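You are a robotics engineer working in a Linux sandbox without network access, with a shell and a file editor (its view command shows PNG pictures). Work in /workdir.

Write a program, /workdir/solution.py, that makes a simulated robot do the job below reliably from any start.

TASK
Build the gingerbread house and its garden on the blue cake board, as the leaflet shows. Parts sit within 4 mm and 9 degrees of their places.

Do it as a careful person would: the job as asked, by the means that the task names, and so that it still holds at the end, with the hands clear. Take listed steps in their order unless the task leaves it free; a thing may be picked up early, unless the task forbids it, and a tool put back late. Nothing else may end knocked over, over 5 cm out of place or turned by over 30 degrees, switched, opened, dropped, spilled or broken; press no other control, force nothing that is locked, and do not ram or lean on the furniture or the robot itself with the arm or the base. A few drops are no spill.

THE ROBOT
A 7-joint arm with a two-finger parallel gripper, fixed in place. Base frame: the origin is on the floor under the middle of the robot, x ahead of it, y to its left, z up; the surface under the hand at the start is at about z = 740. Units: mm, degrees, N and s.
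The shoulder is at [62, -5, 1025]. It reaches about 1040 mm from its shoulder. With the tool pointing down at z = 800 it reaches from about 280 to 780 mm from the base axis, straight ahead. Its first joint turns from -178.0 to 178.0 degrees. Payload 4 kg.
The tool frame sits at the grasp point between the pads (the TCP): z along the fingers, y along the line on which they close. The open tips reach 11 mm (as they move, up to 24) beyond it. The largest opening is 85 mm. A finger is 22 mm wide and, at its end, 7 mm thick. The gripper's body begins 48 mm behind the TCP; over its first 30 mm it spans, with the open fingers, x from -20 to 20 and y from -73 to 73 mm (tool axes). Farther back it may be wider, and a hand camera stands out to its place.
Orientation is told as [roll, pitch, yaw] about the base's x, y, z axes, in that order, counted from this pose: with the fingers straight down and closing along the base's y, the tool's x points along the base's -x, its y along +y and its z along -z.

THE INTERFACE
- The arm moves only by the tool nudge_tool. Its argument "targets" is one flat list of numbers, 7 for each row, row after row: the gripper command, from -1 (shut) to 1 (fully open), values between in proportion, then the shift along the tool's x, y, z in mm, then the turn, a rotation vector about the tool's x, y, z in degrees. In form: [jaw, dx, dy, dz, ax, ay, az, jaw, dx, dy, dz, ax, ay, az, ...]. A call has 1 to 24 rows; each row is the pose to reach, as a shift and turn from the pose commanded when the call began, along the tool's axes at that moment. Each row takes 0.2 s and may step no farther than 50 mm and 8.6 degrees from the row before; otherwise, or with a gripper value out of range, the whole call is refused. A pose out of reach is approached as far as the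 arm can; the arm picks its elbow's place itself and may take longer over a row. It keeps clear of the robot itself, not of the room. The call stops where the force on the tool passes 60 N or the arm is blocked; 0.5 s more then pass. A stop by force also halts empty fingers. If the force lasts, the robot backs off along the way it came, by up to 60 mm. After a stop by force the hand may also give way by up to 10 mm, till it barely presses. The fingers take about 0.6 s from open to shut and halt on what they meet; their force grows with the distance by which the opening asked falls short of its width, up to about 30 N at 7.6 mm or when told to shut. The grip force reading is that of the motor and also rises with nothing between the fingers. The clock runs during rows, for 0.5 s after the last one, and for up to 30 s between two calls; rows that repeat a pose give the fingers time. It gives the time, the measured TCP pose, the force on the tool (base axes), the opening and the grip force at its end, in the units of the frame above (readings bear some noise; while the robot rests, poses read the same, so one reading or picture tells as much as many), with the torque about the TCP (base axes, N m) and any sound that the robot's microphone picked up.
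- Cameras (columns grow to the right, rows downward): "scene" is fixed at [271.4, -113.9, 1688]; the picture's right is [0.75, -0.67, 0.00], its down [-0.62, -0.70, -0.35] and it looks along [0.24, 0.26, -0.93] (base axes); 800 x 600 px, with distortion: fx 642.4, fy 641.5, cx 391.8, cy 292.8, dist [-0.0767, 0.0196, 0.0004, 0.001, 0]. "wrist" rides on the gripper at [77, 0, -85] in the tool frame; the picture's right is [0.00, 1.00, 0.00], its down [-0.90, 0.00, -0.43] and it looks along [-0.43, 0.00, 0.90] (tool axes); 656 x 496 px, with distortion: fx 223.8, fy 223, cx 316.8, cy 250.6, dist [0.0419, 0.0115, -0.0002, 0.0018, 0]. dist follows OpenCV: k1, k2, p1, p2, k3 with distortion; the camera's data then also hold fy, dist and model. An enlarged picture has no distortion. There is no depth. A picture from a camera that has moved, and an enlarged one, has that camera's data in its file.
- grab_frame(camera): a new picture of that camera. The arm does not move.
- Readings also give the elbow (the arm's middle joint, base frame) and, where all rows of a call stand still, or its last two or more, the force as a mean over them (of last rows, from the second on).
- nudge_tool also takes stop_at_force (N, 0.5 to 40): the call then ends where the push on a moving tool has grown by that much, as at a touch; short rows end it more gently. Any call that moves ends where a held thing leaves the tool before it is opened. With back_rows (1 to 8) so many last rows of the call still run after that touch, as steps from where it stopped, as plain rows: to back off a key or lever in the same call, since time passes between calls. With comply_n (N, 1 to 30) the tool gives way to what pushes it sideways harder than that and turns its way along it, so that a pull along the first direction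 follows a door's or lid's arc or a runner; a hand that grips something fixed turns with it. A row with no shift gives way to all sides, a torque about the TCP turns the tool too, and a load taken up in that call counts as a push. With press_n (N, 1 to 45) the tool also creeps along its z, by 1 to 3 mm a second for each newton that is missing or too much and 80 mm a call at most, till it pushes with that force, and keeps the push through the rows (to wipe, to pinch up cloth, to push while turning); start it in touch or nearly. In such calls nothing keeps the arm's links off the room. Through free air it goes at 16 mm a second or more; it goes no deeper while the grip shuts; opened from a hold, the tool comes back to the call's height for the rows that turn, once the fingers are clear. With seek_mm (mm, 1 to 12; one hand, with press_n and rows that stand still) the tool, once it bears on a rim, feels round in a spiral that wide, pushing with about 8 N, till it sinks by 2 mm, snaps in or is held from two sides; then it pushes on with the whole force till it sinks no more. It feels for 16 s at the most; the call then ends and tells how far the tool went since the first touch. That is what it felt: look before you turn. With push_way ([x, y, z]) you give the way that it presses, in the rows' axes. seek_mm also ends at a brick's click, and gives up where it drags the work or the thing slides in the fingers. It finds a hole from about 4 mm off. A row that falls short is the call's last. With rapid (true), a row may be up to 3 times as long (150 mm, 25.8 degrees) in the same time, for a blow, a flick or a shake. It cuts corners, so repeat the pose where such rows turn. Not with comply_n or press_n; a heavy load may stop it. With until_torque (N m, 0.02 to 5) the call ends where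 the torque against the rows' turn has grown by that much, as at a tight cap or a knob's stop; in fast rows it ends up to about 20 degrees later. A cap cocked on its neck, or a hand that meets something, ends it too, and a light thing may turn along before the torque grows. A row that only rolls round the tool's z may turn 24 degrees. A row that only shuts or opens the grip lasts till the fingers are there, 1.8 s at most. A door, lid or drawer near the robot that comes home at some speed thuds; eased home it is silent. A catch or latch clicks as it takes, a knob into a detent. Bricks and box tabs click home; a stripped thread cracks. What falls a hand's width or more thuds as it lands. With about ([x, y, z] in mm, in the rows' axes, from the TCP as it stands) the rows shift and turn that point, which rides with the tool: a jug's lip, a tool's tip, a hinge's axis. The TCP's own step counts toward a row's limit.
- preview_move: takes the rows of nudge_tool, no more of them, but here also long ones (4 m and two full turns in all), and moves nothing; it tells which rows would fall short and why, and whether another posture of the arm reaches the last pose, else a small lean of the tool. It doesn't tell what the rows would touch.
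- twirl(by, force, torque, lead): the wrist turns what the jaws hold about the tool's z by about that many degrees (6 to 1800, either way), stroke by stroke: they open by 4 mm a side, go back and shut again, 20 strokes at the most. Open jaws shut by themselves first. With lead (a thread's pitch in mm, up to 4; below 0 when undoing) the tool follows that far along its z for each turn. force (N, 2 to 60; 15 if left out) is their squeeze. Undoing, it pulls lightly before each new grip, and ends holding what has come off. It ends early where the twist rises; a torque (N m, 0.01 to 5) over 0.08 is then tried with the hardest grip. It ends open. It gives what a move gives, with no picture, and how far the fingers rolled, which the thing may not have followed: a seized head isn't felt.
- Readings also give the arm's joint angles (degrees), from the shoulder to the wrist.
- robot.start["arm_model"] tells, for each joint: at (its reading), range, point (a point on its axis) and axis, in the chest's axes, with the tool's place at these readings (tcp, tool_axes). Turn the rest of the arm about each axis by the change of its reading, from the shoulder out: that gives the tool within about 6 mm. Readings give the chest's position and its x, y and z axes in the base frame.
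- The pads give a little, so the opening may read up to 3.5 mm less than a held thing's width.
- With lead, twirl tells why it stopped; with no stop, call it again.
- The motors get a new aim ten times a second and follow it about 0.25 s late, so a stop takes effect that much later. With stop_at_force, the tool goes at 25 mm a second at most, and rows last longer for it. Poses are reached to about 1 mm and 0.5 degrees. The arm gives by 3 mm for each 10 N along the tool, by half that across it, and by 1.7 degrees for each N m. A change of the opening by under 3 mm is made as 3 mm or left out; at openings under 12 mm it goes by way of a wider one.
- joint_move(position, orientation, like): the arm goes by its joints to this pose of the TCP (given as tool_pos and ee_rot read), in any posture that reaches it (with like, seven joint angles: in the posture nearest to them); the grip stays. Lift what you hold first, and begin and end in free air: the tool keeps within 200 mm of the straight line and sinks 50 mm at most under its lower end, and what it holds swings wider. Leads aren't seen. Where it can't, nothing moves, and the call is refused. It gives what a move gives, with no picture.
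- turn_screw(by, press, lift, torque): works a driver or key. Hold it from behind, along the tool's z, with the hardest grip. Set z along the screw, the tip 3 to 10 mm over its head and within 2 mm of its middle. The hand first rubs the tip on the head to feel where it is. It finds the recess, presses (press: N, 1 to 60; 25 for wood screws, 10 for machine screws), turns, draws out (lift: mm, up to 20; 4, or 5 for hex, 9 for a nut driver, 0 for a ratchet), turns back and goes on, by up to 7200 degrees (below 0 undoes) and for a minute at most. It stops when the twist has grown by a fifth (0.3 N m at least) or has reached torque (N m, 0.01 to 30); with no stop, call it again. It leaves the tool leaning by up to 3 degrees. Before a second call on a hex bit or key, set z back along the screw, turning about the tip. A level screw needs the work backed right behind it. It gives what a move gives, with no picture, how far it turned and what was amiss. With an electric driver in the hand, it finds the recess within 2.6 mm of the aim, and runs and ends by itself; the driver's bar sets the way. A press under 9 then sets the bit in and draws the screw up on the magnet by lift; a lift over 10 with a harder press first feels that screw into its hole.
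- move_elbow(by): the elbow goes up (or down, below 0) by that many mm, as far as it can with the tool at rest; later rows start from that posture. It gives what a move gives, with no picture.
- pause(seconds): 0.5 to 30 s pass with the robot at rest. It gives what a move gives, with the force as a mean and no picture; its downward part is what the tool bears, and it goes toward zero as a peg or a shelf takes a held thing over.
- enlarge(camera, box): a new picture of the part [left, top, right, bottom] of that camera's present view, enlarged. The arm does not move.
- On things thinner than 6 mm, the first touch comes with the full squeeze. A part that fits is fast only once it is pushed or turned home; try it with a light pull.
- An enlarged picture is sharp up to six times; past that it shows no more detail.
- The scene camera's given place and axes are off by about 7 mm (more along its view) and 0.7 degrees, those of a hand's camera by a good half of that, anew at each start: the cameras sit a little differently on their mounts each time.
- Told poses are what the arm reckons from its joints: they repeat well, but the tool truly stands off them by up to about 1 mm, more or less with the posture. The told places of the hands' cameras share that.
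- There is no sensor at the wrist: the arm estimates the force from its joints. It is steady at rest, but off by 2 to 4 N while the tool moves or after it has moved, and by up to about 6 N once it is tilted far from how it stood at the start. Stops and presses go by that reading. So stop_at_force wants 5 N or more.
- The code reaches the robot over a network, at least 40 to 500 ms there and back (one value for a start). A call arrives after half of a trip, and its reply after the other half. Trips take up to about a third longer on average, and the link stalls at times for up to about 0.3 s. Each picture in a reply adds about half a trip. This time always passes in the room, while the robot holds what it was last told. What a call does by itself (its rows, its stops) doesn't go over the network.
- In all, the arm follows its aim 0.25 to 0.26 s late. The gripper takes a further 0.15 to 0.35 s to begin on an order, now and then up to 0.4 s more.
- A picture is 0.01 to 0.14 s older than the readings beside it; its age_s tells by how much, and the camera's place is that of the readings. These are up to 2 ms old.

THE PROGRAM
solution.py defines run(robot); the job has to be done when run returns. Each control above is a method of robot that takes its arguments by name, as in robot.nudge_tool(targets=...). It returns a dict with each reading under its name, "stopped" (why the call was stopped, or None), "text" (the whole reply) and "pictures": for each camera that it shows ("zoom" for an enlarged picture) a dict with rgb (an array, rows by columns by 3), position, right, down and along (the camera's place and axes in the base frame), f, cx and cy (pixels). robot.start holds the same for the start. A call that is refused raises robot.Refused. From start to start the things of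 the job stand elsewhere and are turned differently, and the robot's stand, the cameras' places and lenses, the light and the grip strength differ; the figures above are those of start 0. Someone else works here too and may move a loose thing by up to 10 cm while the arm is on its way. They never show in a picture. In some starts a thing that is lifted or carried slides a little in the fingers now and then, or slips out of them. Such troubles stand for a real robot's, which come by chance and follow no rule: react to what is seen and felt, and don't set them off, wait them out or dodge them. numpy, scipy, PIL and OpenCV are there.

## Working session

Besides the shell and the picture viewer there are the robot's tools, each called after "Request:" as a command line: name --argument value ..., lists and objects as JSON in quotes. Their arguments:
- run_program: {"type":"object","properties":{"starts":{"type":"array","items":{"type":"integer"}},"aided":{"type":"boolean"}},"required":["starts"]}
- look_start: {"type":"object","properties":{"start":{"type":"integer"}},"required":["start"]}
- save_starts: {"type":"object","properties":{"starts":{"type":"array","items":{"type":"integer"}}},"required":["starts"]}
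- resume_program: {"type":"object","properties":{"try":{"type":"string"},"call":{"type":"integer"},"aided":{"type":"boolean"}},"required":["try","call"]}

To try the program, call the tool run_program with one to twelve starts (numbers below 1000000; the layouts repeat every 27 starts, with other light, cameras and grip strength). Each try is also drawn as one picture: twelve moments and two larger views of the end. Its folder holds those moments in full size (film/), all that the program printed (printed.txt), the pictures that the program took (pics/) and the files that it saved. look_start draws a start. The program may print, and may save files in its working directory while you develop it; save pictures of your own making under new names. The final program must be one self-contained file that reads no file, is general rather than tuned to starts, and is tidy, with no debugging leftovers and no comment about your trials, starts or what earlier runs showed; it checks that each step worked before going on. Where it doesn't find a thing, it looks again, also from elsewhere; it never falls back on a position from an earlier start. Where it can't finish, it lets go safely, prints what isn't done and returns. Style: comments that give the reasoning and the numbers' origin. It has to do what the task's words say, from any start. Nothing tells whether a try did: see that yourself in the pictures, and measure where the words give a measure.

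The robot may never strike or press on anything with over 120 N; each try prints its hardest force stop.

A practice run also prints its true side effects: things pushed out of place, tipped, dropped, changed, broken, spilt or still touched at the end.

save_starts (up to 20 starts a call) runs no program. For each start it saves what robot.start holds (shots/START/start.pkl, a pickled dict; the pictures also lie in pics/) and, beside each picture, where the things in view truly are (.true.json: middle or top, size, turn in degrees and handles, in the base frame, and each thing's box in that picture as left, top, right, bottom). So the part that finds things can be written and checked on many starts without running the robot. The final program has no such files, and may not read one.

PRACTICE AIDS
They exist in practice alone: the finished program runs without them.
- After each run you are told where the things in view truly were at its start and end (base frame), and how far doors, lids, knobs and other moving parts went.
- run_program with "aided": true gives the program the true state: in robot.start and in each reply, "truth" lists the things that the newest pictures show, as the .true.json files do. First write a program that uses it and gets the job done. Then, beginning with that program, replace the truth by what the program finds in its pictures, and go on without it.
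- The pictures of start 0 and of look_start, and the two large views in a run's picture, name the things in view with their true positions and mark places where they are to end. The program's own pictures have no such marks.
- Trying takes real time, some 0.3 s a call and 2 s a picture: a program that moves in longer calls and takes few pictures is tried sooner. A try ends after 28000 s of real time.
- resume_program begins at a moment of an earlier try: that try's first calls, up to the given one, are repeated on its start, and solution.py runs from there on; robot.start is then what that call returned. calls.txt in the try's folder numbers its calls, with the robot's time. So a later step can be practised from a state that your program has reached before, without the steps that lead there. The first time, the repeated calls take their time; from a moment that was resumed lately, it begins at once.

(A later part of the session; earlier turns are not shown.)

```bash
cd /workdir && ls && wc -l src/*.py && ls runs | tail -20
```

```text
bak
build.py
data
dev
dump.py
holds
mosaic.py
pics
replay.py
runs
shots
solution.py
src
start0
   328 src/a_geom.py
   147 src/b_models.py
   406 src/c_vision.py
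   206 src/d_arm.py
   251 src/e_parts.py
   220 src/f_bench.py
   464 src/g_finder.py
   186 src/h_planner.py
   256 src/i_builder.py
   108 src/z_dev.py
  2572 total
058_start1013
058_start1014
058_start1015
058_start1016
058_start1017
059_start1018
059_start1019
059_start1020
059_start1021
059_start1022
060_start1023
060_start1024
060_start1025
060_start1026
061_start1025
062_start1025
063_start1002
063_start1018
063_start1022
063_start1025
```

```bash
cd /workdir && cat src/e_parts.py
```

```text
from d_arm import *  # DEV

# ------------------------------------------------------------------ the parts and the ways to hold them

# What the pads close on. steps tells by how much the opening asked falls short of the width,
# one try after the other; where the width between the pads is less sure, the tries begin
# earlier and go on longer. play is how far the part may turn in the fingers about the tool's
# x, y and z, and firm is the squeeze (N) that is enough.
Contact = collections.namedtuple("Contact", "steps play firm", defaults=[1.7])
FACES = Contact((0.75, 0.85, 0.95), (0.3, 0.4, 0.3))
ENDS = Contact(np.arange(-0.5, 2.7, 0.25), (1, 4, 1))
BLOCK = Contact(np.arange(0.9, 2.2, 0.2), (0.5, 3, 0.5))
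KNOB = Contact(BLOCK.steps, (1, 3, 3), 2.2)          # it tapers upward, and a roof is heavy
BALL = Contact((2.0, 2.5, 3.0, 3.5), (3, 4, 3))      # boiled sugar takes a firmer grip
ROD = Contact((0.75, 1.25, 2.0), (1, 3, 1))


class Grip:
    """The tool's pose in a part's frame, the width between the pads, and how much to avoid it."""

    def __init__(self, T, width, contact, cost, touch, spare):
        self.T, self.width, self.contact, self.cost = T, width, contact, cost
        self.wide = min(85, round(width + spare))     # the opening on the way in and out
        self.pivot = shifted(np.eye(4), touch)        # the middle of the contact, in the tool frame
        self.blind = 0.0                              # a further cost where the part has to be aimed


def grips(point, closing, width, contact, tilts, bites, offsets=(0,), cost=0.0, way=-Z, spare=11):
    """Grips on a point, closing along an axis. The tool comes along way, tilted about that
    axis; its tips reach bite past the point, with the pads shifted sideways by offset."""
    found = []
    for y, tilt in itertools.product((closing, -closing), tilts):
        z = np.cos(np.radians(tilt)) * way + np.sin(np.radians(tilt)) * np.cross(y, way)
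        axes = np.c_[np.cross(y, z), y, z]
        for bite, offset in itertools.product(bites, offsets):
            T, touch = np.eye(4), np.array([-offset, 0, tip(width) - bite])
            T[:3, :3], T[:3, 3] = axes, point - axes @ touch
            extra = (min(abs(tilt), 70) / 60) ** 2 + 0.3 * (bites[0] - bite) + 0.1 * abs(offset)
            found.append(Grip(T, width, contact, cost + extra, touch, spare))
    return found


def level_axes(step):
    return [pose(z=yaw)[:3, 0] for yaw in range(0, 180, step)]


def either_way(*tilts):
    return sorted({*tilts, *(-t for t in tilts)})


class Kind:
    """What like parts share.

    stances are the ways it can rest on a level surface (poses over that surface), steady those
    in which it may be put down there, and edgewise the ways it can stand in a holder's slot.
    flips are the turns that leave it looking the same, and stages the heights over its place
    at which it is looked at on the way down.
    """

    def __init__(self, solid, ways_to_hold, stances, stages, turn=180, steady=None, edgewise=()):
        self.solid, self.grips, self.stances, self.stages = solid, ways_to_hold, stances, stages
        self.steady, self.edgewise = steady or stances, edgewise
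        self.colour = solid.shapes[0].colour
        self.flips = np.array([pose(z=yaw) for yaw in range(0, 360, turn)])
        self.round, self.flat = turn < 90, solid.high[1] < THICK

    def plain(self, T):
        """The same pose, but for a round part turned about its stick till its y is level."""
        return T @ pose(z=np.degrees(np.arctan2(T[2, 1], T[2, 0]))) if self.round else T

    def tipped(self, T):
        """A pose, and the four that come of tipping the part by 6 degrees on its foot."""
        foot = pose(self.solid.low[2] * Z)
        lift = self.solid.high * np.sin(np.radians(6)) * (not self.round)
        tips = [pose(lift[0] * Z, y=turn) for turn in (-6, 6)] + [pose(lift[1] * Z, x=turn) for turn in (-6, 6)]
        return [T] + [T @ foot @ tip @ inv(foot) for tip in tips]

    def error(self, T, goal):
        """The distance and the turn from a pose to a goal, whichever way round the part is.
        It is judged by its middle and its foot; a lollipop, which leans by up to 6 degrees in
        its socket, by its stick's lower half."""
        marks = [-0.75 * STICK * Z] if self.round else [self.solid.middle, 0 * Z]
        distance = np.linalg.norm(apply(T, marks) - apply(goal, marks), axis=1).max()
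        if self.round:
            return distance, angle(T[:3, 2], goal[:3, 2])
        return distance, min(apart(T, goal @ flip)[1] for flip in self.flips)


def end_grips(point, width, way=-Z):
    """Grips across a plate's width, from a way along the plate or at a slant to it.
    Lying, it is only 7 mm high: slanted pads take it with their lower corners."""
    ends = (point, X, width, ENDS)
    return (grips(*ends, either_way(0, 12, 24), [7, 5], cost=2.5, way=way)
            + grips(*ends, either_way(35, 45, 55), [3, 2], [-8, 8], cost=2.5, way=way)
            + grips(*ends, either_way(90), [1.8], cost=2.5, way=way))


def plate_kind(solid, height, bites, across=None, stages=(28, 15)):
    """A plate is held by its faces at this height. Where that can't be done, it is held by
    its ends: across gives the height and the width there. The last stage clears the rails
    (9.5 mm high) or the parts between which it goes down."""
    held = grips(height * Z, Y, THICK, FACES, either_way(0, 15, 30, 45, 55, 65), bites)
    if across:
        held += end_grips(across[0] * Z, across[1])
    standing, lying = np.eye(4), pose((0, 0, THICK / 2), x=90)
    return Kind(solid, held, [standing, lying], stages, steady=[lying], edgewise=[standing])


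@lru_cache(maxsize=None)
def lollipop_grips():
    """The head can be held from any side but the stick's; in a tight spot, with the pads off
    its middle and only 3 mm to spare on each side. The stick serves to fetch it out of a corner."""
    held = [g for axis in level_axes(15) for g in grips(0 * Z, axis, 22, BALL, [0], [8])]
    for lean, around, roll in itertools.product((20, 35, 45, 55, 80, 100, 120), range(0, 360, 30), range(0, 180, 15)):
        _, closing, back = (pose(y=lean, z=around) @ pose(z=roll))[:3, :3].T
        # The pads meet either the band round the head or the ball beside it. More than 18 degrees
        # off the band's plane, its edge may skid on them till the ball takes over, with that much less squeeze.
        width = 2 * max(10.1, 11 * np.hypot(*closing[:2]) + 2.6 * abs(closing[2]))
        skid = (width - 20.2) * (abs(closing[2]) > np.sin(np.radians(18)))
        head, cost = (0 * Z, closing, width, BALL, [0]), (min(lean, 50) / 60) ** 2 + 3 * skid
        held += grips(*head, [8, 5], cost=cost, way=-back)
        held += grips(*head, [5], [0, -6, 6], cost + 2, -back, spare=6)
    # To be aimed at its socket, the stick's end must not be behind a finger or the head as the
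    # camera sees it; it comes out from behind the head at 14 degrees off the stick's line. Nor must
    # the stick be seen side on, which hides its lean toward the camera.
    ends = apply(inv([grip.T for grip in held]), [(x, y, -STICK) for x in (-2, 2) for y in (-2, 2)])
    hidden = fingers(22).hides(ends.reshape(-1, 3), np.array(CAMERA, float), -1).reshape(len(held), -1)
    for grip, share in zip(held, hidden.mean(1)):
        sight = angle(apply(grip.T, CAMERA), Z)
        grip.blind = 8 * share + min(((24 - sight).clip(0) / 4) ** 2, 8) + ((sight - 48).clip(0) / 10) ** 2
    for along, around in itertools.product((25, 35, 45), range(0, 360, 30)):
        back, closing, _ = pose(z=around)[:3, :3].T
        for grip in grips(-along * Z, closing, 4, ROD, either_way(0, 12, 25, 40), [4, 2.5], cost=6, way=-back):
            grip.blind = np.inf
            held.append(grip)
    return held


def lollipop_kind(colour):
    # Lying, it rests on its head and on the end of its stick.
    stances = [pose((0, 0, 11), y=90 - np.degrees(np.arcsin(9 / STICK)))]
    return Kind(lollipop(colour), lollipop_grips(), stances, [34, 21], turn=15)


def chimney_kind():
    ways = (BLOCK, either_way(0, 20, 35, 45, 55, 70, 90, 110, 125, 135, 160, 180), [8, 5], [0, -5, 5])
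    held = grips(23 * Z, Y, 22, *ways) + grips(23 * Z, X, 32, *ways, cost=0.5)
    stances = [np.eye(4), pose((0, 0, 11), x=90), pose((0, 0, 16), y=90), pose((0, 0, 36.5), x=180)]
    return Kind(CHIMNEY, held, stances, [28, 15])


def roof_kind():
    """A roof is laid on by its knob. One that has fallen on the knob is first taken like
    a plate and stood on edge in a slot, where the knob can be had from above at a slant."""
    held, middle = [], THICK / 2 * Z
    for way in (X, -X, Y, -Y):
        # The finger tips stay 5 mm short of the knob.
        edge = middle - way * (ROOF.high - 10)
        held += grips(edge, Z, THICK, FACES, either_way(0, 15, 30), [11, 8], cost=2, way=way)
    held += end_grips(middle, 2 * ROOF.high[0], Y) + end_grips(middle, 2 * ROOF.high[0], -Y)
    for grip in held:
        grip.blind = np.inf
    for axis in level_axes(30):
        knob = (17 * Z, axis, 17.7, KNOB)
        held += grips(*knob, either_way(0, 15, 30), [7.5, 5.5, 3.5])
        held += grips(*knob, either_way(45), [5.5, 3.5], [-4, 4], cost=2)
    # Upside down, it rests on the knob's rim and on a long or a short edge.
    stances = [np.eye(4), pose((0, 0, 24), y=180 - 31.3), pose((0, 0, 25.3), x=180 - 20.3)]
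    edgewise = [pose(height * Z, x=90, z=facing) @ pose(-middle, z=spin)
                for height, spin in zip(ROOF.high, (90, 0)) for facing in (0, 180)]
    return Kind(ROOF, held, stances, [26, 13], steady=stances[:1], edgewise=edgewise)


# A side piece has only 1.4 mm to spare at each gable, and a corner that caught on one would
# lever it over. Turned by 28 degrees it has 3.8 mm. It is turned back once it is 10 mm down
# between them, where a touch only nudges them apart.
SIDELONG = [[pose(83 * Z, z=turn), pose(52 * Z, z=turn), pose(52 * Z), pose(49 * Z)] for turn in (-28, 28)]


def corner_first(half):
    """The ways into a slot with a block (7.4 mm high) at each end, for a plate with a foot of
    this half length. There is only 1.4 mm to spare, and a corner that lands on a block swings
    farther onto it. So one corner goes down first, 2 mm inside, and is slid up to its block,
    which leaves all the room to the other one."""
    ways = []
    for end in (-1, 1):
        corner = pose(end * half * X)
        tipped = corner @ pose(y=end * np.degrees(np.arcsin(6.5 / (2 * half)))) @ inv(corner)
        way = [shifted(tipped, (end * x, 0, z)) for x, z in ((-2, 12), (-2, 3.5), (1.2, 3.5))]
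        way.append(pose((end * 1.2, 0, 2)))
        # A repeated pose keeps the lagging arm from cutting a corner.
        ways.append(np.repeat(way, 2, 0))
    return ways


class Thing:
    """A solid with its pose, once found, and the thing that it rests on and moves with."""

    def __init__(self, name, solid):
        self.name, self.solid, self.T, self.base = name, solid, None, None

    def under(self, points, margin=0.0):
        """Which points a slab lies under, if it were wider by a margin on all sides."""
        return np.all(np.abs(apply(inv(self.T), points)[:, :2]) < self.solid.high[:2] + margin, 1)


class Part(Thing):
    """goal is its place on the board, and entries are the ways into that place, if it isn't
    straight down. It comes packed at rest on its holder. guides are the parts that it has to
    fit, follows tells along which of the board's axes, and last is where it was before it was missed."""

    def __init__(self, name, kind, goal, holder, rest, entries=()):
        super().__init__(name, kind.solid)
        self.kind, self.goal, self.holder, self.rest, self.entries = kind, goal, holder, rest, entries
        self.guides, self.follows, self.last = [], None, None


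def kit(slotted, flat):
    """The parts in the leaflet's order."""
    window, door = (plate_kind(solid, 89, [12, 9]) for solid in (WINDOW, DOOR))
    side, roof = plate_kind(SIDE, 52, [11, 8], (31, 69), [98, 85]), roof_kind()
    forked = plate_kind(FORKED, 53, [11, 8], (28.2, 48.6))
    # The pads must stay above the forked half's prongs, which reach 66 mm.
    pointed = plate_kind(POINTED, 75, [6.5, 4], (28.2, 48.6), [80, 41])
    figure, fence = plate_kind(FIGURE, 54, [11, 8], (40.7, 50)), plate_kind(FENCE, 22, [8, 6], (19, 64))
    # A roof lies on the slopes with its lower edge 1.2 mm short of the gables' hooks.
    eave = pose((GABLE[5][0], 0, GABLE[5][1]), y=PITCH) @ pose((-34.6 - 1.2, 0, 0))
    # The chimney's notch sits where the roofs' upper faces would meet.
    ridge = GABLE[6][1] + THICK / np.cos(np.radians(PITCH)) - 12.3
    head = pose((0, 0, STICK))
    parts = [
        Part("window gable", window, BACK, slotted, SLOTS[5], corner_first(50)),
        Part("door gable", door, FRONT, slotted, SLOTS[6], corner_first(50)),
        Part("left side piece", side, WALLS[0], slotted, SLOTS[0], SIDELONG),
        Part("right side piece", side, WALLS[1], slotted, SLOTS[1], SIDELONG),
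        Part("left roof", roof, HOUSE @ pose(z=180) @ eave, flat, ROOF_RESTS[0]),
        Part("right roof", roof, HOUSE @ eave, flat, ROOF_RESTS[1]),
        Part("chimney", chimney_kind(), HOUSE @ pose((0, 0, ridge)), flat, pose((135, 0, 0), z=90)),
        Part("forked tree half", forked, TREE, slotted, SLOTS[3], corner_first(29)),
        Part("pointed tree half", pointed, TREE @ pose(z=90), slotted, SLOTS[4]),
        Part("red lollipop", lollipop_kind("red"), SOCKETS[0] @ head, flat, STICK_RESTS[0] @ head),
        Part("yellow lollipop", lollipop_kind("yellow"), SOCKETS[1] @ head, flat, STICK_RESTS[1] @ head),
        Part("figure", figure, FIGURE_SLOT, slotted, SLOTS[2], corner_first(19)),
        Part("left fence", fence, FENCE_SLOTS[0], flat, FENCE_RESTS[0], corner_first(32)),
        Part("right fence", fence, FENCE_SLOTS[1], flat, FENCE_RESTS[1], corner_first(32)),
    ]
    gables, sides, tops, tree = parts[:2], parts[2:4], parts[4:7], parts[7:9]
    for group, guides, follows in ((sides, gables, Y), (tops, gables, X), (tree[1:], tree[:1], X + Y)):
        for part in group:
            part.guides, part.follows = guides, follows
    return parts
```

```bash
cd /workdir && cat src/h_planner.py
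```

```text
from g_finder import *  # DEV

# ------------------------------------------------------------------ choosing how to hold a part

STANDOFF = pose((0, 0, -45))    # where the open hand waits, from the pose of a grip
STEEPEST = 67                   # beyond this tilt the wrist would come down on the table
REGRIP = 4                      # the cost of putting a part down for a new grip
AWKWARD = 20                    # the cost beyond which it may pay to move a neighbour first
DEAREST = 50                    # the cost beyond which a move isn't worth trying


def tightness(gap):
    """The cost of passing things by so many mm; poses are known to about one."""
    return np.where(gap > 1.2, ((5 - gap) / 2.5) ** 2, np.inf)


def lean(tools):
    return angle(tools[..., :3, 2], -Z)


class Move:
    """A grip, and where the part is to go with it: a pose in the frame of a base."""

    def __init__(self, cost, grip=None, base=None, place=None):
        self.cost, self.grip, self.base, self.place = cost, grip, base, place

    def __bool__(self):
        """A move without a grip stands for none at all, at the most that one may cost."""
        return self.grip is not None


class Planner:
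    """Weighs the grips that suit both ends of a move. Costs are plain numbers, about 1
    for each thing that is rather awkward, and infinite for what can't be done."""

    def __init__(self, bench):
        self.bench, self.arm = bench, bench.arm
        self.failures = collections.Counter()

    def effort(self, tools, lift):
        """What it costs the arm to work at these poses, stand off from them and lift."""
        chain, tilt = self.arm.chain, lean(tools)
        # The camera should look down on the work, not along the table.
        glance = angle(apply(tools, [(0, 0, 40)])[:, 0] - (tools @ self.arm.camera)[:, :3, 3], -Z)
        cost = (tilt / 50) ** 2 + ((tilt - 48).clip(0) / 7) ** 2 + ((glance - 35).clip(0) / 25) ** 2
        cost[tilt > STEEPEST] = np.inf
        left = np.isfinite(cost)
        if left.any():
            poses = np.concatenate([shifted(tools[left], lift * Z), tools[left], tools[left] @ STANDOFF])
            q, reached = chain.solve(poses, roll=168)
            bend, roll = np.degrees(q[:, 5:]).T
            # The arm is least exact when its elbow or its wrist is straight.
            strain = (1.5 + chain.stretch(poses) / 25).clip(0) ** 2 + (1.5 - np.abs(bend) / 12).clip(0) ** 2
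            # The last joint stops at 175 degrees, and how far it has to turn also depends on the elbow.
            strain += (roll / 150) ** 6 + ((np.abs(roll) - 145).clip(0) / 7) ** 2
            cost[left] += np.where(reached, strain, np.inf).reshape(3, -1).mean(0)
        return cost

    def crowding(self, part, T, grip):
        """What it costs to have the hand so near to things, with the part at T: open on its
        way in and out, and shut on its way up and down."""
        bench, tool = self.bench, T @ grip.T
        others = bench.around(part)
        opened = [tool @ shifted(np.eye(4), share * STANDOFF[:3, 3]) for share in (0, 0.2, 0.45, 0.7, 1)]
        opened += [shifted(opened[-1], height * Z) for height in (20, 45, 80)]
        shut = [shifted(tool, height * Z) for height in (0, 10, 25, 50, 80)]
        hand = apply(np.array(opened), hand_points(grip.wide)).reshape(-1, 3)
        gap = min(room(hand, others + [(part.solid, T)]),
                  room(apply(np.array(shut), hand_points(round(grip.width))).reshape(-1, 3), others))
        # Off the board and the holders, nothing is known of what lies about.
        low = hand[(hand[:, 2] < CLUTTER) & (np.linalg.norm(hand - T[:3, 3], axis=1) > 50)]
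        for slab in bench.slabs:
            low = low[~slab.under(low, 15)]
        return tightness(gap) + (CLUTTER - low[:, 2].min(initial=CLUTTER)) / 15

    def holds(self, part, T):
        """The ways to take a part that rests at T, best first: for each the least that it can
        cost, the grip, and a function that works out the full cost, which is slow."""
        ways = part.kind.grips
        ways = [g for g, tilt in zip(ways, lean(T @ np.array([g.T for g in ways]))) if tilt < STEEPEST]
        if not ways:
            return []
        # The finger tips alone rule out most grips in a tight spot. Shut, they may only touch the part.
        tools, own = T @ np.array([g.T for g in ways]), [(part.solid, T)]
        opened = apply(tools, [finger_tips(g.wide) for g in ways])
        shut = apply(np.array([g.T for g in ways]), [finger_tips(round(g.width)) for g in ways])
        tight = tightness(room(opened, self.bench.around(part) + own))
        tight[part.solid.distance(shut, 1).min(-1) < -1.2] = np.inf
        costs = np.array([g.cost + self.failures[part, g] for g in ways])
        best = np.argsort(costs + tight)[:500]
        costs[best] += self.effort(tools[best], 30)
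        found = [(costs[i] + tight[i], ways[i], lru_cache(lambda i=i: costs[i] + self.crowding(part, T, ways[i])))
                 for i in best if np.isfinite(costs[i] + tight[i])]
        return sorted(found, key=lambda hold: hold[0])

    def choose(self, part, holds, base, place, limit):
        """The cheapest move under a limit that takes a part to a place with one of the holds."""
        places = place @ part.kind.flips
        ends, best = base.T @ places, Move(limit)
        # Each term can only add to the cost, so the slow ones are left out where it is too high already.
        for least, grip, full in holds:
            if least >= best.cost - 0.1:
                break
            blind = grip.blind if base is self.bench.board else 0
            if lean(ends @ grip.T).min() < STEEPEST and least + blind < best.cost - 0.1 > full() + blind:
                costs = full() + blind + self.effort(ends @ grip.T, part.kind.stages[0] + 5)
                for j in np.argsort(costs):
                    if costs[j] < best.cost - 0.1:
                        option = Move(costs[j] + self.crowding(part, ends[j], grip), grip, base, places[j])
                        best = min(best, option, key=lambda move: move.cost)
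        return best

    def stopovers(self, part):
        """Free places to put a part down, as (base, place): the holders' slots, and the top
        of the flat holder, if possible its middle."""
        bench, kind = self.bench, part.kind

        def free(base, places):
            return [(base, S) for S in places if room(surface(part.solid, base.T @ S), bench.around(part, base)) > 4]

        found, skin = [], part.solid.skin(2)[0]
        for x in (10, 70, -45):
            if len(found) < 6:
                places = spun(part.solid.middle * [1, 1, 0], [x * X], 45, kind.steady)
                found += free(bench.flat, [shifted(S, -apply(S, skin)[:, 2].min() * Z) for S in places])
        for base, slots in ((bench.flat, FENCE_RESTS), (bench.slotted, SLOTS)):
            found = free(base, [slot @ S for slot in slots for S in kind.edgewise]) + found
        return found

    def present_holds(self, part):
        return [(0.0, self.bench.grip, lambda: 0.0)] if self.bench.held else self.holds(part, part.T)

    def plan(self, part, limit=DEAREST):
        """The next move for a part: to its place if one grip can do that, or else to a
        stopover from which another grip can. Its cost is that of the whole way."""
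        board, holds = self.bench.board, self.present_holds(part)
        move = self.choose(part, holds, board, part.goal, limit)
        for base, place in self.stopovers(part) if move.cost > 2 * REGRIP else []:
            first = self.choose(part, holds, base, place, move.cost - REGRIP)
            if first:
                onward = self.holds(part, base.T @ place)
                second = self.choose(part, onward, board, part.goal, move.cost - REGRIP - first.cost)
                if second:
                    move = first
                    move.cost += REGRIP + second.cost
        move and log("plan", part.name, move.cost, move.base.name, "w", move.grip.width, "tilts", *[lean(T @ move.grip.T) for T in (part.T, move.base.T @ move.place)])  # DEV
        return move

    def aside(self, part, limit=DEAREST):
        """The easiest move that takes a part out of the way."""
        holds, move = self.present_holds(part), Move(limit)
        for base, place in self.stopovers(part):
            move = self.choose(part, holds, base, place, move.cost) or move
        return move

    def loose(self, part):
        """The other parts that aren't built in yet, nearest first."""
        bench = self.bench
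        parts = [p for p in bench.parts if p is not part and p.T is not None and not bench.in_place(p)]
        return sorted(parts, key=lambda p: apart(p.T, part.T)[0])

    def blocker(self, part):
        """A loose part that is where this one is to go, or None."""
        points = apply(self.bench.board.T @ part.goal, part.solid.skin(3)[0])
        return next((p for p in self.loose(part) if p.solid.distance(apply(inv(p.T), points), 5).min() < 1.5), None)

    def hindrance(self, part, cost):
        """A loose part nearby without which this one's move would cost much less, or None."""
        for other in self.loose(part)[:3] if cost > AWKWARD else []:
            T, other.T = other.T, None
            freed = self.plan(part, cost - 2 * REGRIP)
            other.T = T
            if freed and self.aside(other, cost - 2 * REGRIP):
                return other
        return None

    def entry(self, part, target):
        """The tool's poses along that way into the held part's place which suits the arm best."""
        bench, chain = self.bench, self.arm.chain

        def cost(tools):
            q, reached = chain.solve(tools, roll=170)
            hand = apply(tools, hand_points(round(bench.grip.width))).reshape(-1, 3)
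            return not reached.all(), -min(room(hand, bench.around()), 3), np.abs(q[:, 5:] - [1.2, 0]).max(0).sum()

        return min((target @ np.array(way) @ inv(bench.in_hand) for way in part.entries), key=cost, default=[])
```

```bash
cd /workdir && ls runs/063_start1018 runs/063_start1018/pics | head -100 && cat runs/063_start1018/printed.txt | cut -c1-200 | head -60
```

```text
runs/063_start1018:
calls.txt
film
film.png
log.txt
pics
printed.txt
solution.py
tape.txt

runs/063_start1018/pics:
000_scene.json
000_scene.png
000_wrist.json
000_wrist.png
006_zoom.json
006_zoom.png
008_zoom.json
008_zoom.png
011_zoom.json
011_zoom.png
014_zoom.json
014_zoom.png
017_zoom.json
017_zoom.png
021_zoom.json
021_zoom.png
027_zoom.json
027_zoom.png
031_zoom.json
031_zoom.png
034_zoom.json
034_zoom.png
037_zoom.json
037_zoom.png
039_zoom.json
039_zoom.png
042_zoom.json
042_zoom.png
053_zoom.json
053_zoom.png
055_zoom.json
055_zoom.png
060_zoom.json
060_zoom.png
063_zoom.json
063_zoom.png
065_zoom.json
065_zoom.png
072_zoom.json
072_zoom.png
074_zoom.json
074_zoom.png
079_zoom.json
079_zoom.png
081_zoom.json
081_zoom.png
084_zoom.json
084_zoom.png
090_zoom.json
090_zoom.png
092_zoom.json
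092_zoom.png
098_zoom.json
098_zoom.png
101_zoom.json
101_zoom.png
105_zoom.json
105_zoom.png
111_zoom.json
111_zoom.png
113_zoom.json
113_zoom.png
119_zoom.json
119_zoom.png
121_zoom.json
121_zoom.png
125_zoom.json
125_zoom.png
134_zoom.json
134_zoom.png
139_zoom.json
139_zoom.png
141_zoom.json
141_zoom.png
144_zoom.json
144_zoom.png
146_zoom.json
146_zoom.png
149_zoom.json
149_zoom.png
151_zoom.json
151_zoom.png
153_zoom.json
153_zoom.png
155_zoom.json
155_zoom.png
158_zoom.json
158_zoom.png
163_zoom.json
left roof: test drop
right roof: test drop
right roof: no grip can move the right roof
right roof: no grip can move the right roof
right roof: no grip can move the right roof
right roof: no grip can move the right roof
right roof: no grip can move the right roof
right roof: no grip can move the right roof
right roof: no grip can move the right roof
right roof: no grip can move the right roof
right roof: no grip can move the right roof
right roof: no grip can move the right roof
right roof: no grip can move the right roof
right roof: no grip can move the right roof
right roof: no grip can move the right roof
right roof: no grip can move the right roof
Stopped: too many setbacks. Not in place: right roof.
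```

```bash
cd /workdir && cat src/i_builder.py src/z_dev.py
```

```text
from h_planner import *  # DEV

# ------------------------------------------------------------------ building

TOUCH = 8.0        # N; the force reading itself wanders by up to 4 N while the arm moves
HOLDING = 0.45     # N; empty fingers read 0.3 N at most, and a gentle grip may relax to under 1 N
TRIES = 16         # moves, setbacks and recoveries allowed for one part


class Builder:
    def __init__(self, robot):
        self.arm = Arm(robot)
        self.bench = Bench(self.arm)
        self.finder, self.planner = Finder(self.bench), Planner(self.bench)
        self.jolted = False       # the held part may have shifted in the fingers
        self.doubts = collections.Counter()
        self.checked = False      # nothing has been touched since the last look at everything

    def take(self, part, grip):
        """Check on a part from just before it, and pick it up."""
        arm, bench = self.arm, self.bench
        arm.asked = grip.wide
        bench.travel(part.T @ grip.T @ STANDOFF)
        view = bench.look(bounds(part.solid, part.T, 15))
        seen = self.finder.confirm(part, view)
        log("take", true_off(part, part.T))  # DEV
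        show("take " + part.name, [view], [(part.solid, part.T)])  # DEV
        if not seen:
            part.base = None
            raise Setback("it isn't where it was")
        tool = part.T @ grip.T
        bench.grip, part.base = grip, None
        self.jolted = self.checked = False
        arm.follow([tool @ STANDOFF @ pose(15 * Z), tool], 10, stop_at_force=TOUCH)
        if not arm.pinch(grip.width, grip.contact.steps, grip.contact.firm):
            raise Setback("the fingers didn't close on it")
        bench.held, bench.trued = part, False
        bench.gripped = bench.in_hand = inv(arm.T) @ part.T

    def target(self, part, move):
        """Where the part is to go. If it has to fit other parts, it follows them as they stand, 55 mm up."""
        place = move.place
        if move.base is self.bench.board and part.guides:
            offsets = [apply(inv(move.base.T) @ g.T, 55 * Z) - apply(g.goal, 55 * Z) for g in part.guides]
            place = shifted(place, np.mean(offsets, 0).clip(-2.5, 2.5) * part.follows)
        return move.base.T @ place

    def aim(self, part, move, height):
        """The tool's pose that has the held part so high over its place."""
        return shifted(self.target(part, move), height * Z) @ inv(self.bench.in_hand)

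    def sight(self, part, move):
        """Measure the held part and its place in one picture, so that the camera's errors cancel."""
        bench, finder = self.bench, self.finder
        place = move.base.T @ move.place
        view = bench.look(np.r_[bounds(part.solid, place, 25), bounds(part.solid, self.arm.T @ bench.in_hand)])
        seen = finder.check_hold(view)
        if self.arm.squeeze < HOLDING:
            raise Setback("it has slipped out of the fingers")
        # A part that can't be made out is taken anew, unless that has been tried before.
        if not seen and move.base is bench.board and self.doubts[part] < 2:
            show("put " + part.name, [view], [], bench)  # DEV
            self.doubts[part] += 1
            self.jolted = True
            raise Setback("it doesn't sit in the fingers as it did")
        if move.base is bench.board:
            if not finder.check_board(view, place):
                raise Setback("the board isn't where it was")
            for guide in part.guides:
                finder.confirm(guide, view, (0.7, 0.25, 0.2, 0.25, 0.2, 0.25), 0.8)
        show("put " + part.name, [view], [(BOARD, bench.board.T)] + [(p.solid, p.T) for p in part.guides], bench)  # DEV

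    def probe(self, part, move):
        """Put a lollipop's stick 8 mm into its socket, and see that it has gone in. One that
        stands on the rim pushes the head up through the fingers with too little force to be felt."""
        arm, bench = self.arm, self.bench
        if not bench.trued:
            raise Setback("it has shifted in the fingers")
        arm.follow([self.aim(part, move, SOCKET_TOP - 8)], 6, stop_at_force=TOUCH)
        self.check_push()
        if not bench.trued:
            self.jolted = True
            raise Setback("it has missed its socket")

    def look_at_load(self):
        bench = self.bench
        return bench.look(bounds(bench.held.solid, self.arm.T @ bench.in_hand, 15))

    def check_push(self):
        view = self.look_at_load()
        self.finder.check_hold(view, pushed=True)
        show("push", [view], [], self.bench)  # DEV

    def put(self, part, move):
        """Bring the held part down on its place, looking on the way, and see how it stands there."""
        arm, bench = self.arm, self.bench
        high, low = part.kind.stages
        planting = move.base is bench.board and part.kind.round
        if planting:
            bench.travel(bench.backdrop(self.aim(part, move, high)))
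            self.finder.true_stick(self.look_at_load())
        bench.travel(self.aim(part, move, high))
        self.sight(part, move)
        heights = [high - 2, low]
        for _ in range(3):
            arm.follow([self.aim(part, move, h) for h in heights], 10, stop_at_force=TOUCH)
            self.sight(part, move)
            distance, turn = apart(arm.T @ bench.in_hand, shifted(self.target(part, move), low * Z))
            log("off by", distance, turn)  # DEV
            if distance < 2 and turn < 2:
                break
            heights = [low]
        path = [self.aim(part, move, low - 1)]
        if planting:
            arm.follow(path, 6, stop_at_force=TOUCH)
            self.probe(part, move)
            path = []
        elif move.base is bench.board:
            path += list(self.planner.entry(part, self.target(part, move)))
        try:
            arm.follow([*path, self.aim(part, move, 0.3)], 6, stop_at_force=TOUCH)
        except Setback:
            # A touch this near to the seat is only the part arriving there.
            if apart(arm.T, self.aim(part, move, 0))[0] > 3:
                raise
        part.T = arm.T @ bench.in_hand
        log("seated", *part.kind.error(part.T, move.base.T @ move.place))  # DEV
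        self.let_go()
        self.finder.study(part, [bench.look(bounds(part.solid, part.T, 25))])
        log("left", *part.kind.error(part.T, move.base.T @ move.place), true_err(part, bench))  # DEV

    def let_go(self):
        arm, bench = self.arm, self.bench
        arm.jaw(bench.grip.wide)
        bench.held = bench.grip = None
        arm.follow([arm.aim @ STANDOFF], 15)

    def recover(self):
        """After a setback: get the hand clear, and see how things stand."""
        arm, bench = self.arm, self.bench
        if bench.held:
            # The arm stops where a part falls out. If it hasn't, the part was never lifted.
            last = arm.T @ bench.in_hand if arm.stopped else bench.held.T
            if arm.stopped:
                self.jolted = True
                self.check_push()
            arm.send([arm.aim])
            if arm.squeeze < HOLDING:
                bench.held.last, bench.held.T = last, None
                self.let_go()
        elif bench.grip:
            self.let_go()
        self.finder.take_stock()
        self.checked = not bench.held

    def locate(self, part):
        if part.T is None:
            self.finder.seek(part)
        if part.base is not part.holder:
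            self.finder.study(part)

    def carry(self, part, move):
        if not move:
            raise Setback(f"no grip can move the {part.name}")
        # A grip that has been tried is a little less welcome the next time.
        self.planner.failures[part, move.grip] += 1
        if not self.bench.held:
            self.take(part, move.grip)
        self.put(part, move)

    def advance(self, part):
        """Make the next move with a part that isn't known to be in its place."""
        bench, planner = self.bench, self.planner
        if not bench.held:
            self.locate(part)
        blocker = planner.blocker(part)
        if bench.held:
            # Put down, it can be measured well and be taken anew.
            due = part is self.undone()[0] and not (self.jolted or blocker)
            self.carry(part, due and planner.plan(part) or planner.aside(part))
        elif not bench.in_place(part):
            move = None if blocker else planner.plan(part)
            other = blocker or planner.hindrance(part, move.cost)
            if other is None:
                # Where no whole way is in sight, any move may open one.
                self.carry(part, move or planner.aside(part))
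            else:
                self.locate(other)
                if not bench.in_place(other):
                    self.carry(other, planner.aside(other))
        if bench.in_place(part):
            part.base = bench.board

    def undone(self):
        bench = self.bench
        return [p for p in bench.parts if p.base is not bench.board or not bench.in_place(p)]

    def survey(self):
        for attempt in range(3):
            try:
                return self.finder.survey()
            except TROUBLE as trouble:
                log("SETBACK survey", trouble)  # DEV
                if attempt == 2:
                    raise
                print(f"looking again: {trouble}")

    def build(self):
        """Work through the leaflet's steps, always on the first part that isn't in its place.
        The job is done when a last look from above, with the hand clear, finds none."""
        self.survey()
        if MODE == "drop": drop_test(self)  # DEV
        if MODE in ("survey", "lolli"): return {"survey": survey_only, "lolli": lolli_test}[MODE](self)  # DEV
        tries, shaken = collections.Counter(), False
        while self.undone() or not self.checked:
            part = self.bench.held or next(iter(self.undone()), None)
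            tries[part] += 1
            if tries[part] > TRIES:
                raise Setback("too many setbacks")
            try:
                if shaken or part is None:
                    self.recover()
                    shaken = False
                else:
                    self.advance(part)
            except TROUBLE as trouble:
                print(f"{part.name if part else 'last look'}: {trouble}")
                log("SETBACK", part and part.name, trouble)  # DEV
                shaken = True

    def give_up(self):
        """Put down what is in the hand, if need be just where it is, and move the hand up."""
        arm, bench = self.arm, self.bench
        if bench.held:
            with contextlib.suppress(*TROUBLE):
                self.carry(bench.held, self.planner.aside(bench.held))
        if bench.held:
            lowest = apply(arm.T, bench.moving_points())[:, 2].min()
            with contextlib.suppress(Setback):
                arm.follow([shifted(arm.aim, (TABLE_TOP - lowest) * Z)], 6, stop_at_force=TOUCH)
        with contextlib.suppress(Setback):
            if bench.grip:
                self.let_go()
            arm.follow([arm.chain.drawn_in(shifted(arm.aim, 80 * Z))])


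def run(robot):
    robot = Tape(robot) if type(robot).__name__ not in ("Replay", "Fake") else robot  # DEV
    builder = Builder(robot)
    _state["builder"], _state["bench"] = builder, builder.bench  # DEV
    try:
        builder.build()
        print("All parts are in their places.")
    except TROUBLE as trouble:
        builder.give_up()
        print(f"Stopped: {trouble}. Not in place: {', '.join(p.name for p in builder.undone())}.")
import json, time, os
_t0=time.process_time(); _state={'t':0,'n':0,'dir':'.'}
def _fmt(a):
    if type(a).__name__=='Fit':
        if a.T is None: return 'none'
        e=Rotation.from_matrix(a.T[:3,:3]).as_euler('ZYX',degrees=True)
        return 'q%.2f/%.2f s%.2f n%d at %s ypr %s'%(a.quality,a.weakest,a.support,a.count,np.round(a.T[:3,3],1),np.round(e,1))
    if isinstance(a,dict) and 'tool_pos' in a:
        _state['t']=a['t']; return '%s %s o%s g%s F%s q%s %s %s'%(a['tool_pos'],a['ee_rot'],a['opening'],a['grasp_force'],a['force'],[round(x) for x in a['joint angles']],a.get('stopped') or '',a.get('heard') or '')
    if isinstance(a,np.ndarray): return str(np.round(a,2))
    if isinstance(a,(float,np.floating)): return '%.2f'%a
    return str(a)
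def log(*a):
    np.set_printoptions(suppress=True,linewidth=200)
    s=' '.join(_fmt(x) for x in a)
    with open(_state['dir']+'/log.txt','a') as f: print('[%.0f/%.0f]'%(_state['t'],time.process_time()-_t0),s,file=f)
def record(view,picture,arm):
    _state['n']+=1; view.n=_state['n']; known=_state.setdefault('known',[]); b=_state.get('bench')
    for t in _truth():
        same=[k for k in known if k['name']==t['name']]; d=[np.linalg.norm(np.subtract(k['centre'],t['centre'])) for k in same]
        if b.held and _is(b.held,t) and np.linalg.norm(apply(arm.T@b.in_hand,b.held.solid.middle)-t['centre'])<25: continue
        if not same or min(d)>2.5 or abs(same[int(np.argmin(d))]['tilt']-t['tilt'])>4:
            if same and _state['n']>7: log('MOVED',t['name'],t['centre'],t['yaw'],t['tilt'],'pic',_state['n'])
            known.insert(0,t)
def _truth():
    t=_state.get('truth') or []
    return t.get('things',[]) if isinstance(t,dict) else t
def _is(part,t): return part.name.replace('left ','').replace('right ','') in t['name']
def true_err(part,bench):
    B=[t for t in _truth() if 'board' in t['name']]; c=[t for t in _truth() if _is(part,t)]
    if not B or not c: return ''
    B=pose((*B[0]['centre'][:2],BOARD_TOP),z=heading(bench.board.T)); g=apply(part.goal,part.solid.middle)
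    t=min(c,key=lambda t:np.linalg.norm(apply(B,g)-t['centre']))
    return 'TRUE %s tilt %s'%(np.round(apply(inv(B),t['centre'])-g,1),t['tilt'])
def true_off(part,T):
    if T is None: return ''
    c=[t for t in _truth() if _is(part,t)]
    if not c: return ''
    t=min(c,key=lambda t:np.linalg.norm(apply(T,part.solid.middle)-t['centre']))
    return 'true-est %s tilt %s/%.0f yaw %s/%.0f'%(np.round(apply(inv(T),t['centre'])-part.solid.middle,1),t['tilt'],angle(T[:3,2],Z),t['yaw'],heading(T))
def show(tag,views,items,bench=None):
    if not _state.get('show'): return
    for v in views:
        im=np.ascontiguousarray((255*(v.rgb[...,::-1]/255)**.75).astype(np.uint8))
        sets=[(s,T,v,[x for i,x in enumerate(items) if i!=j],(0,255,0)) for j,(s,T) in enumerate(items)]
        if bench is not None and bench.held:
            b=copy.copy(v); b.screens=v.screens[:1]; sets.append((*bench.screens(v.T@inv(bench.arm.camera))[1],b,items,(255,0,255)))
        for s,T,w,o,c in sets:
            if np.linalg.norm(v.project(apply(T,s.middle))-v.size/2)>2000: continue
            e=Edges(s,T,w,o)
            for uv,r in zip(v.project(apply(T,e.p)),e.rim):
                if r or c[0]: cv2.circle(im,tuple(int(x) for x in np.round(uv*8)),6,c if r else (255,255,0),-1,cv2.LINE_AA,3)
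        cv2.imwrite(_state['dir']+'/%03d_%s.jpg'%(v.n,tag.replace(' ','_')),im)
def _plain(x):
    if isinstance(x,dict): return {k:_plain(v) for k,v in x.items() if k not in ('rgb','text')}
    if isinstance(x,(list,tuple)): return [_plain(v) for v in x]
    if isinstance(x,np.ndarray): return x.tolist()
    return x
class Tape:
    def __init__(s,robot):
        s.r=robot; s.start=robot.start; s.Refused=robot.Refused; s.f=open('tape.txt','w'); print(json.dumps(_plain(robot.start)),file=s.f)
    def __getattr__(s,name):
        def call(**kw):
            try: r=getattr(s.r,name)(**kw)
            except s.Refused as ex:
                print(json.dumps((name,str(ex))),file=s.f,flush=True); raise
            print(json.dumps((name,_plain(r))),file=s.f,flush=True); _state['truth']=r.get('truth') or _state.get('truth'); return r
        return call
MODE='drop'
def survey_only(B):
    import pickle
    b=B.bench
    for p in b.parts:
        if p.base is None:
            try:
                if p.T is None: B.finder.seek(p)
                B.finder.study(p)
            except Setback as e: print(p.name,e)
    pickle.dump({t.name:(t.T,t.base and t.base.name) for t in b.things},open(_state['dir']+'/state.pkl','wb'))
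def lolli_test(B):
    b,P=B.bench,B.planner
    for k in range(3):
        for p in b.parts[9:11]:
            for n in range(8):
                try:
                    if k and not n: B.carry(p,P.aside(p))
                    B.advance(b.held or p)
                    if b.in_place(p): break
                except Setback as e:
                    print(p.name,e); log('SETBACK',p.name,e)
                    try: B.recover()
                    except Setback as e: print('recover',e)
def drop_test(B):
    global TRIES
    TRIES=30
    b,arm=B.bench,B.arm; travel=b.travel; left={b.parts[4]:1,b.parts[5]:2}; rng=np.random.default_rng(int(b.board.T[0,3]*1000))
    def dropping(T):
        p=b.held
        if left.get(p) and b.grip.width==17.7 and T[2,3]>850 and apart(arm.T,T)[0]>100:
            left[p]-=1
            path=b.way_to(T); far=[i for i,P in enumerate(path) if np.linalg.norm((P-T)[:2,3])>55]
            k=max(1,int(far[-1]*rng.uniform(.55,1)))
            arm.follow(path[:k+1],45); log('TESTDROP',p.name,arm.T[:3,3],lean(arm.T))
            keep=arm.asked; arm.jaw(30); arm.jaw(keep)
            arm.stopped='test drop'; raise Setback('test drop')
        travel(T)
    b.travel=dropping
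    undone=B.undone; B.undone=lambda:[p for p in undone() if p in b.parts[:6]]
```

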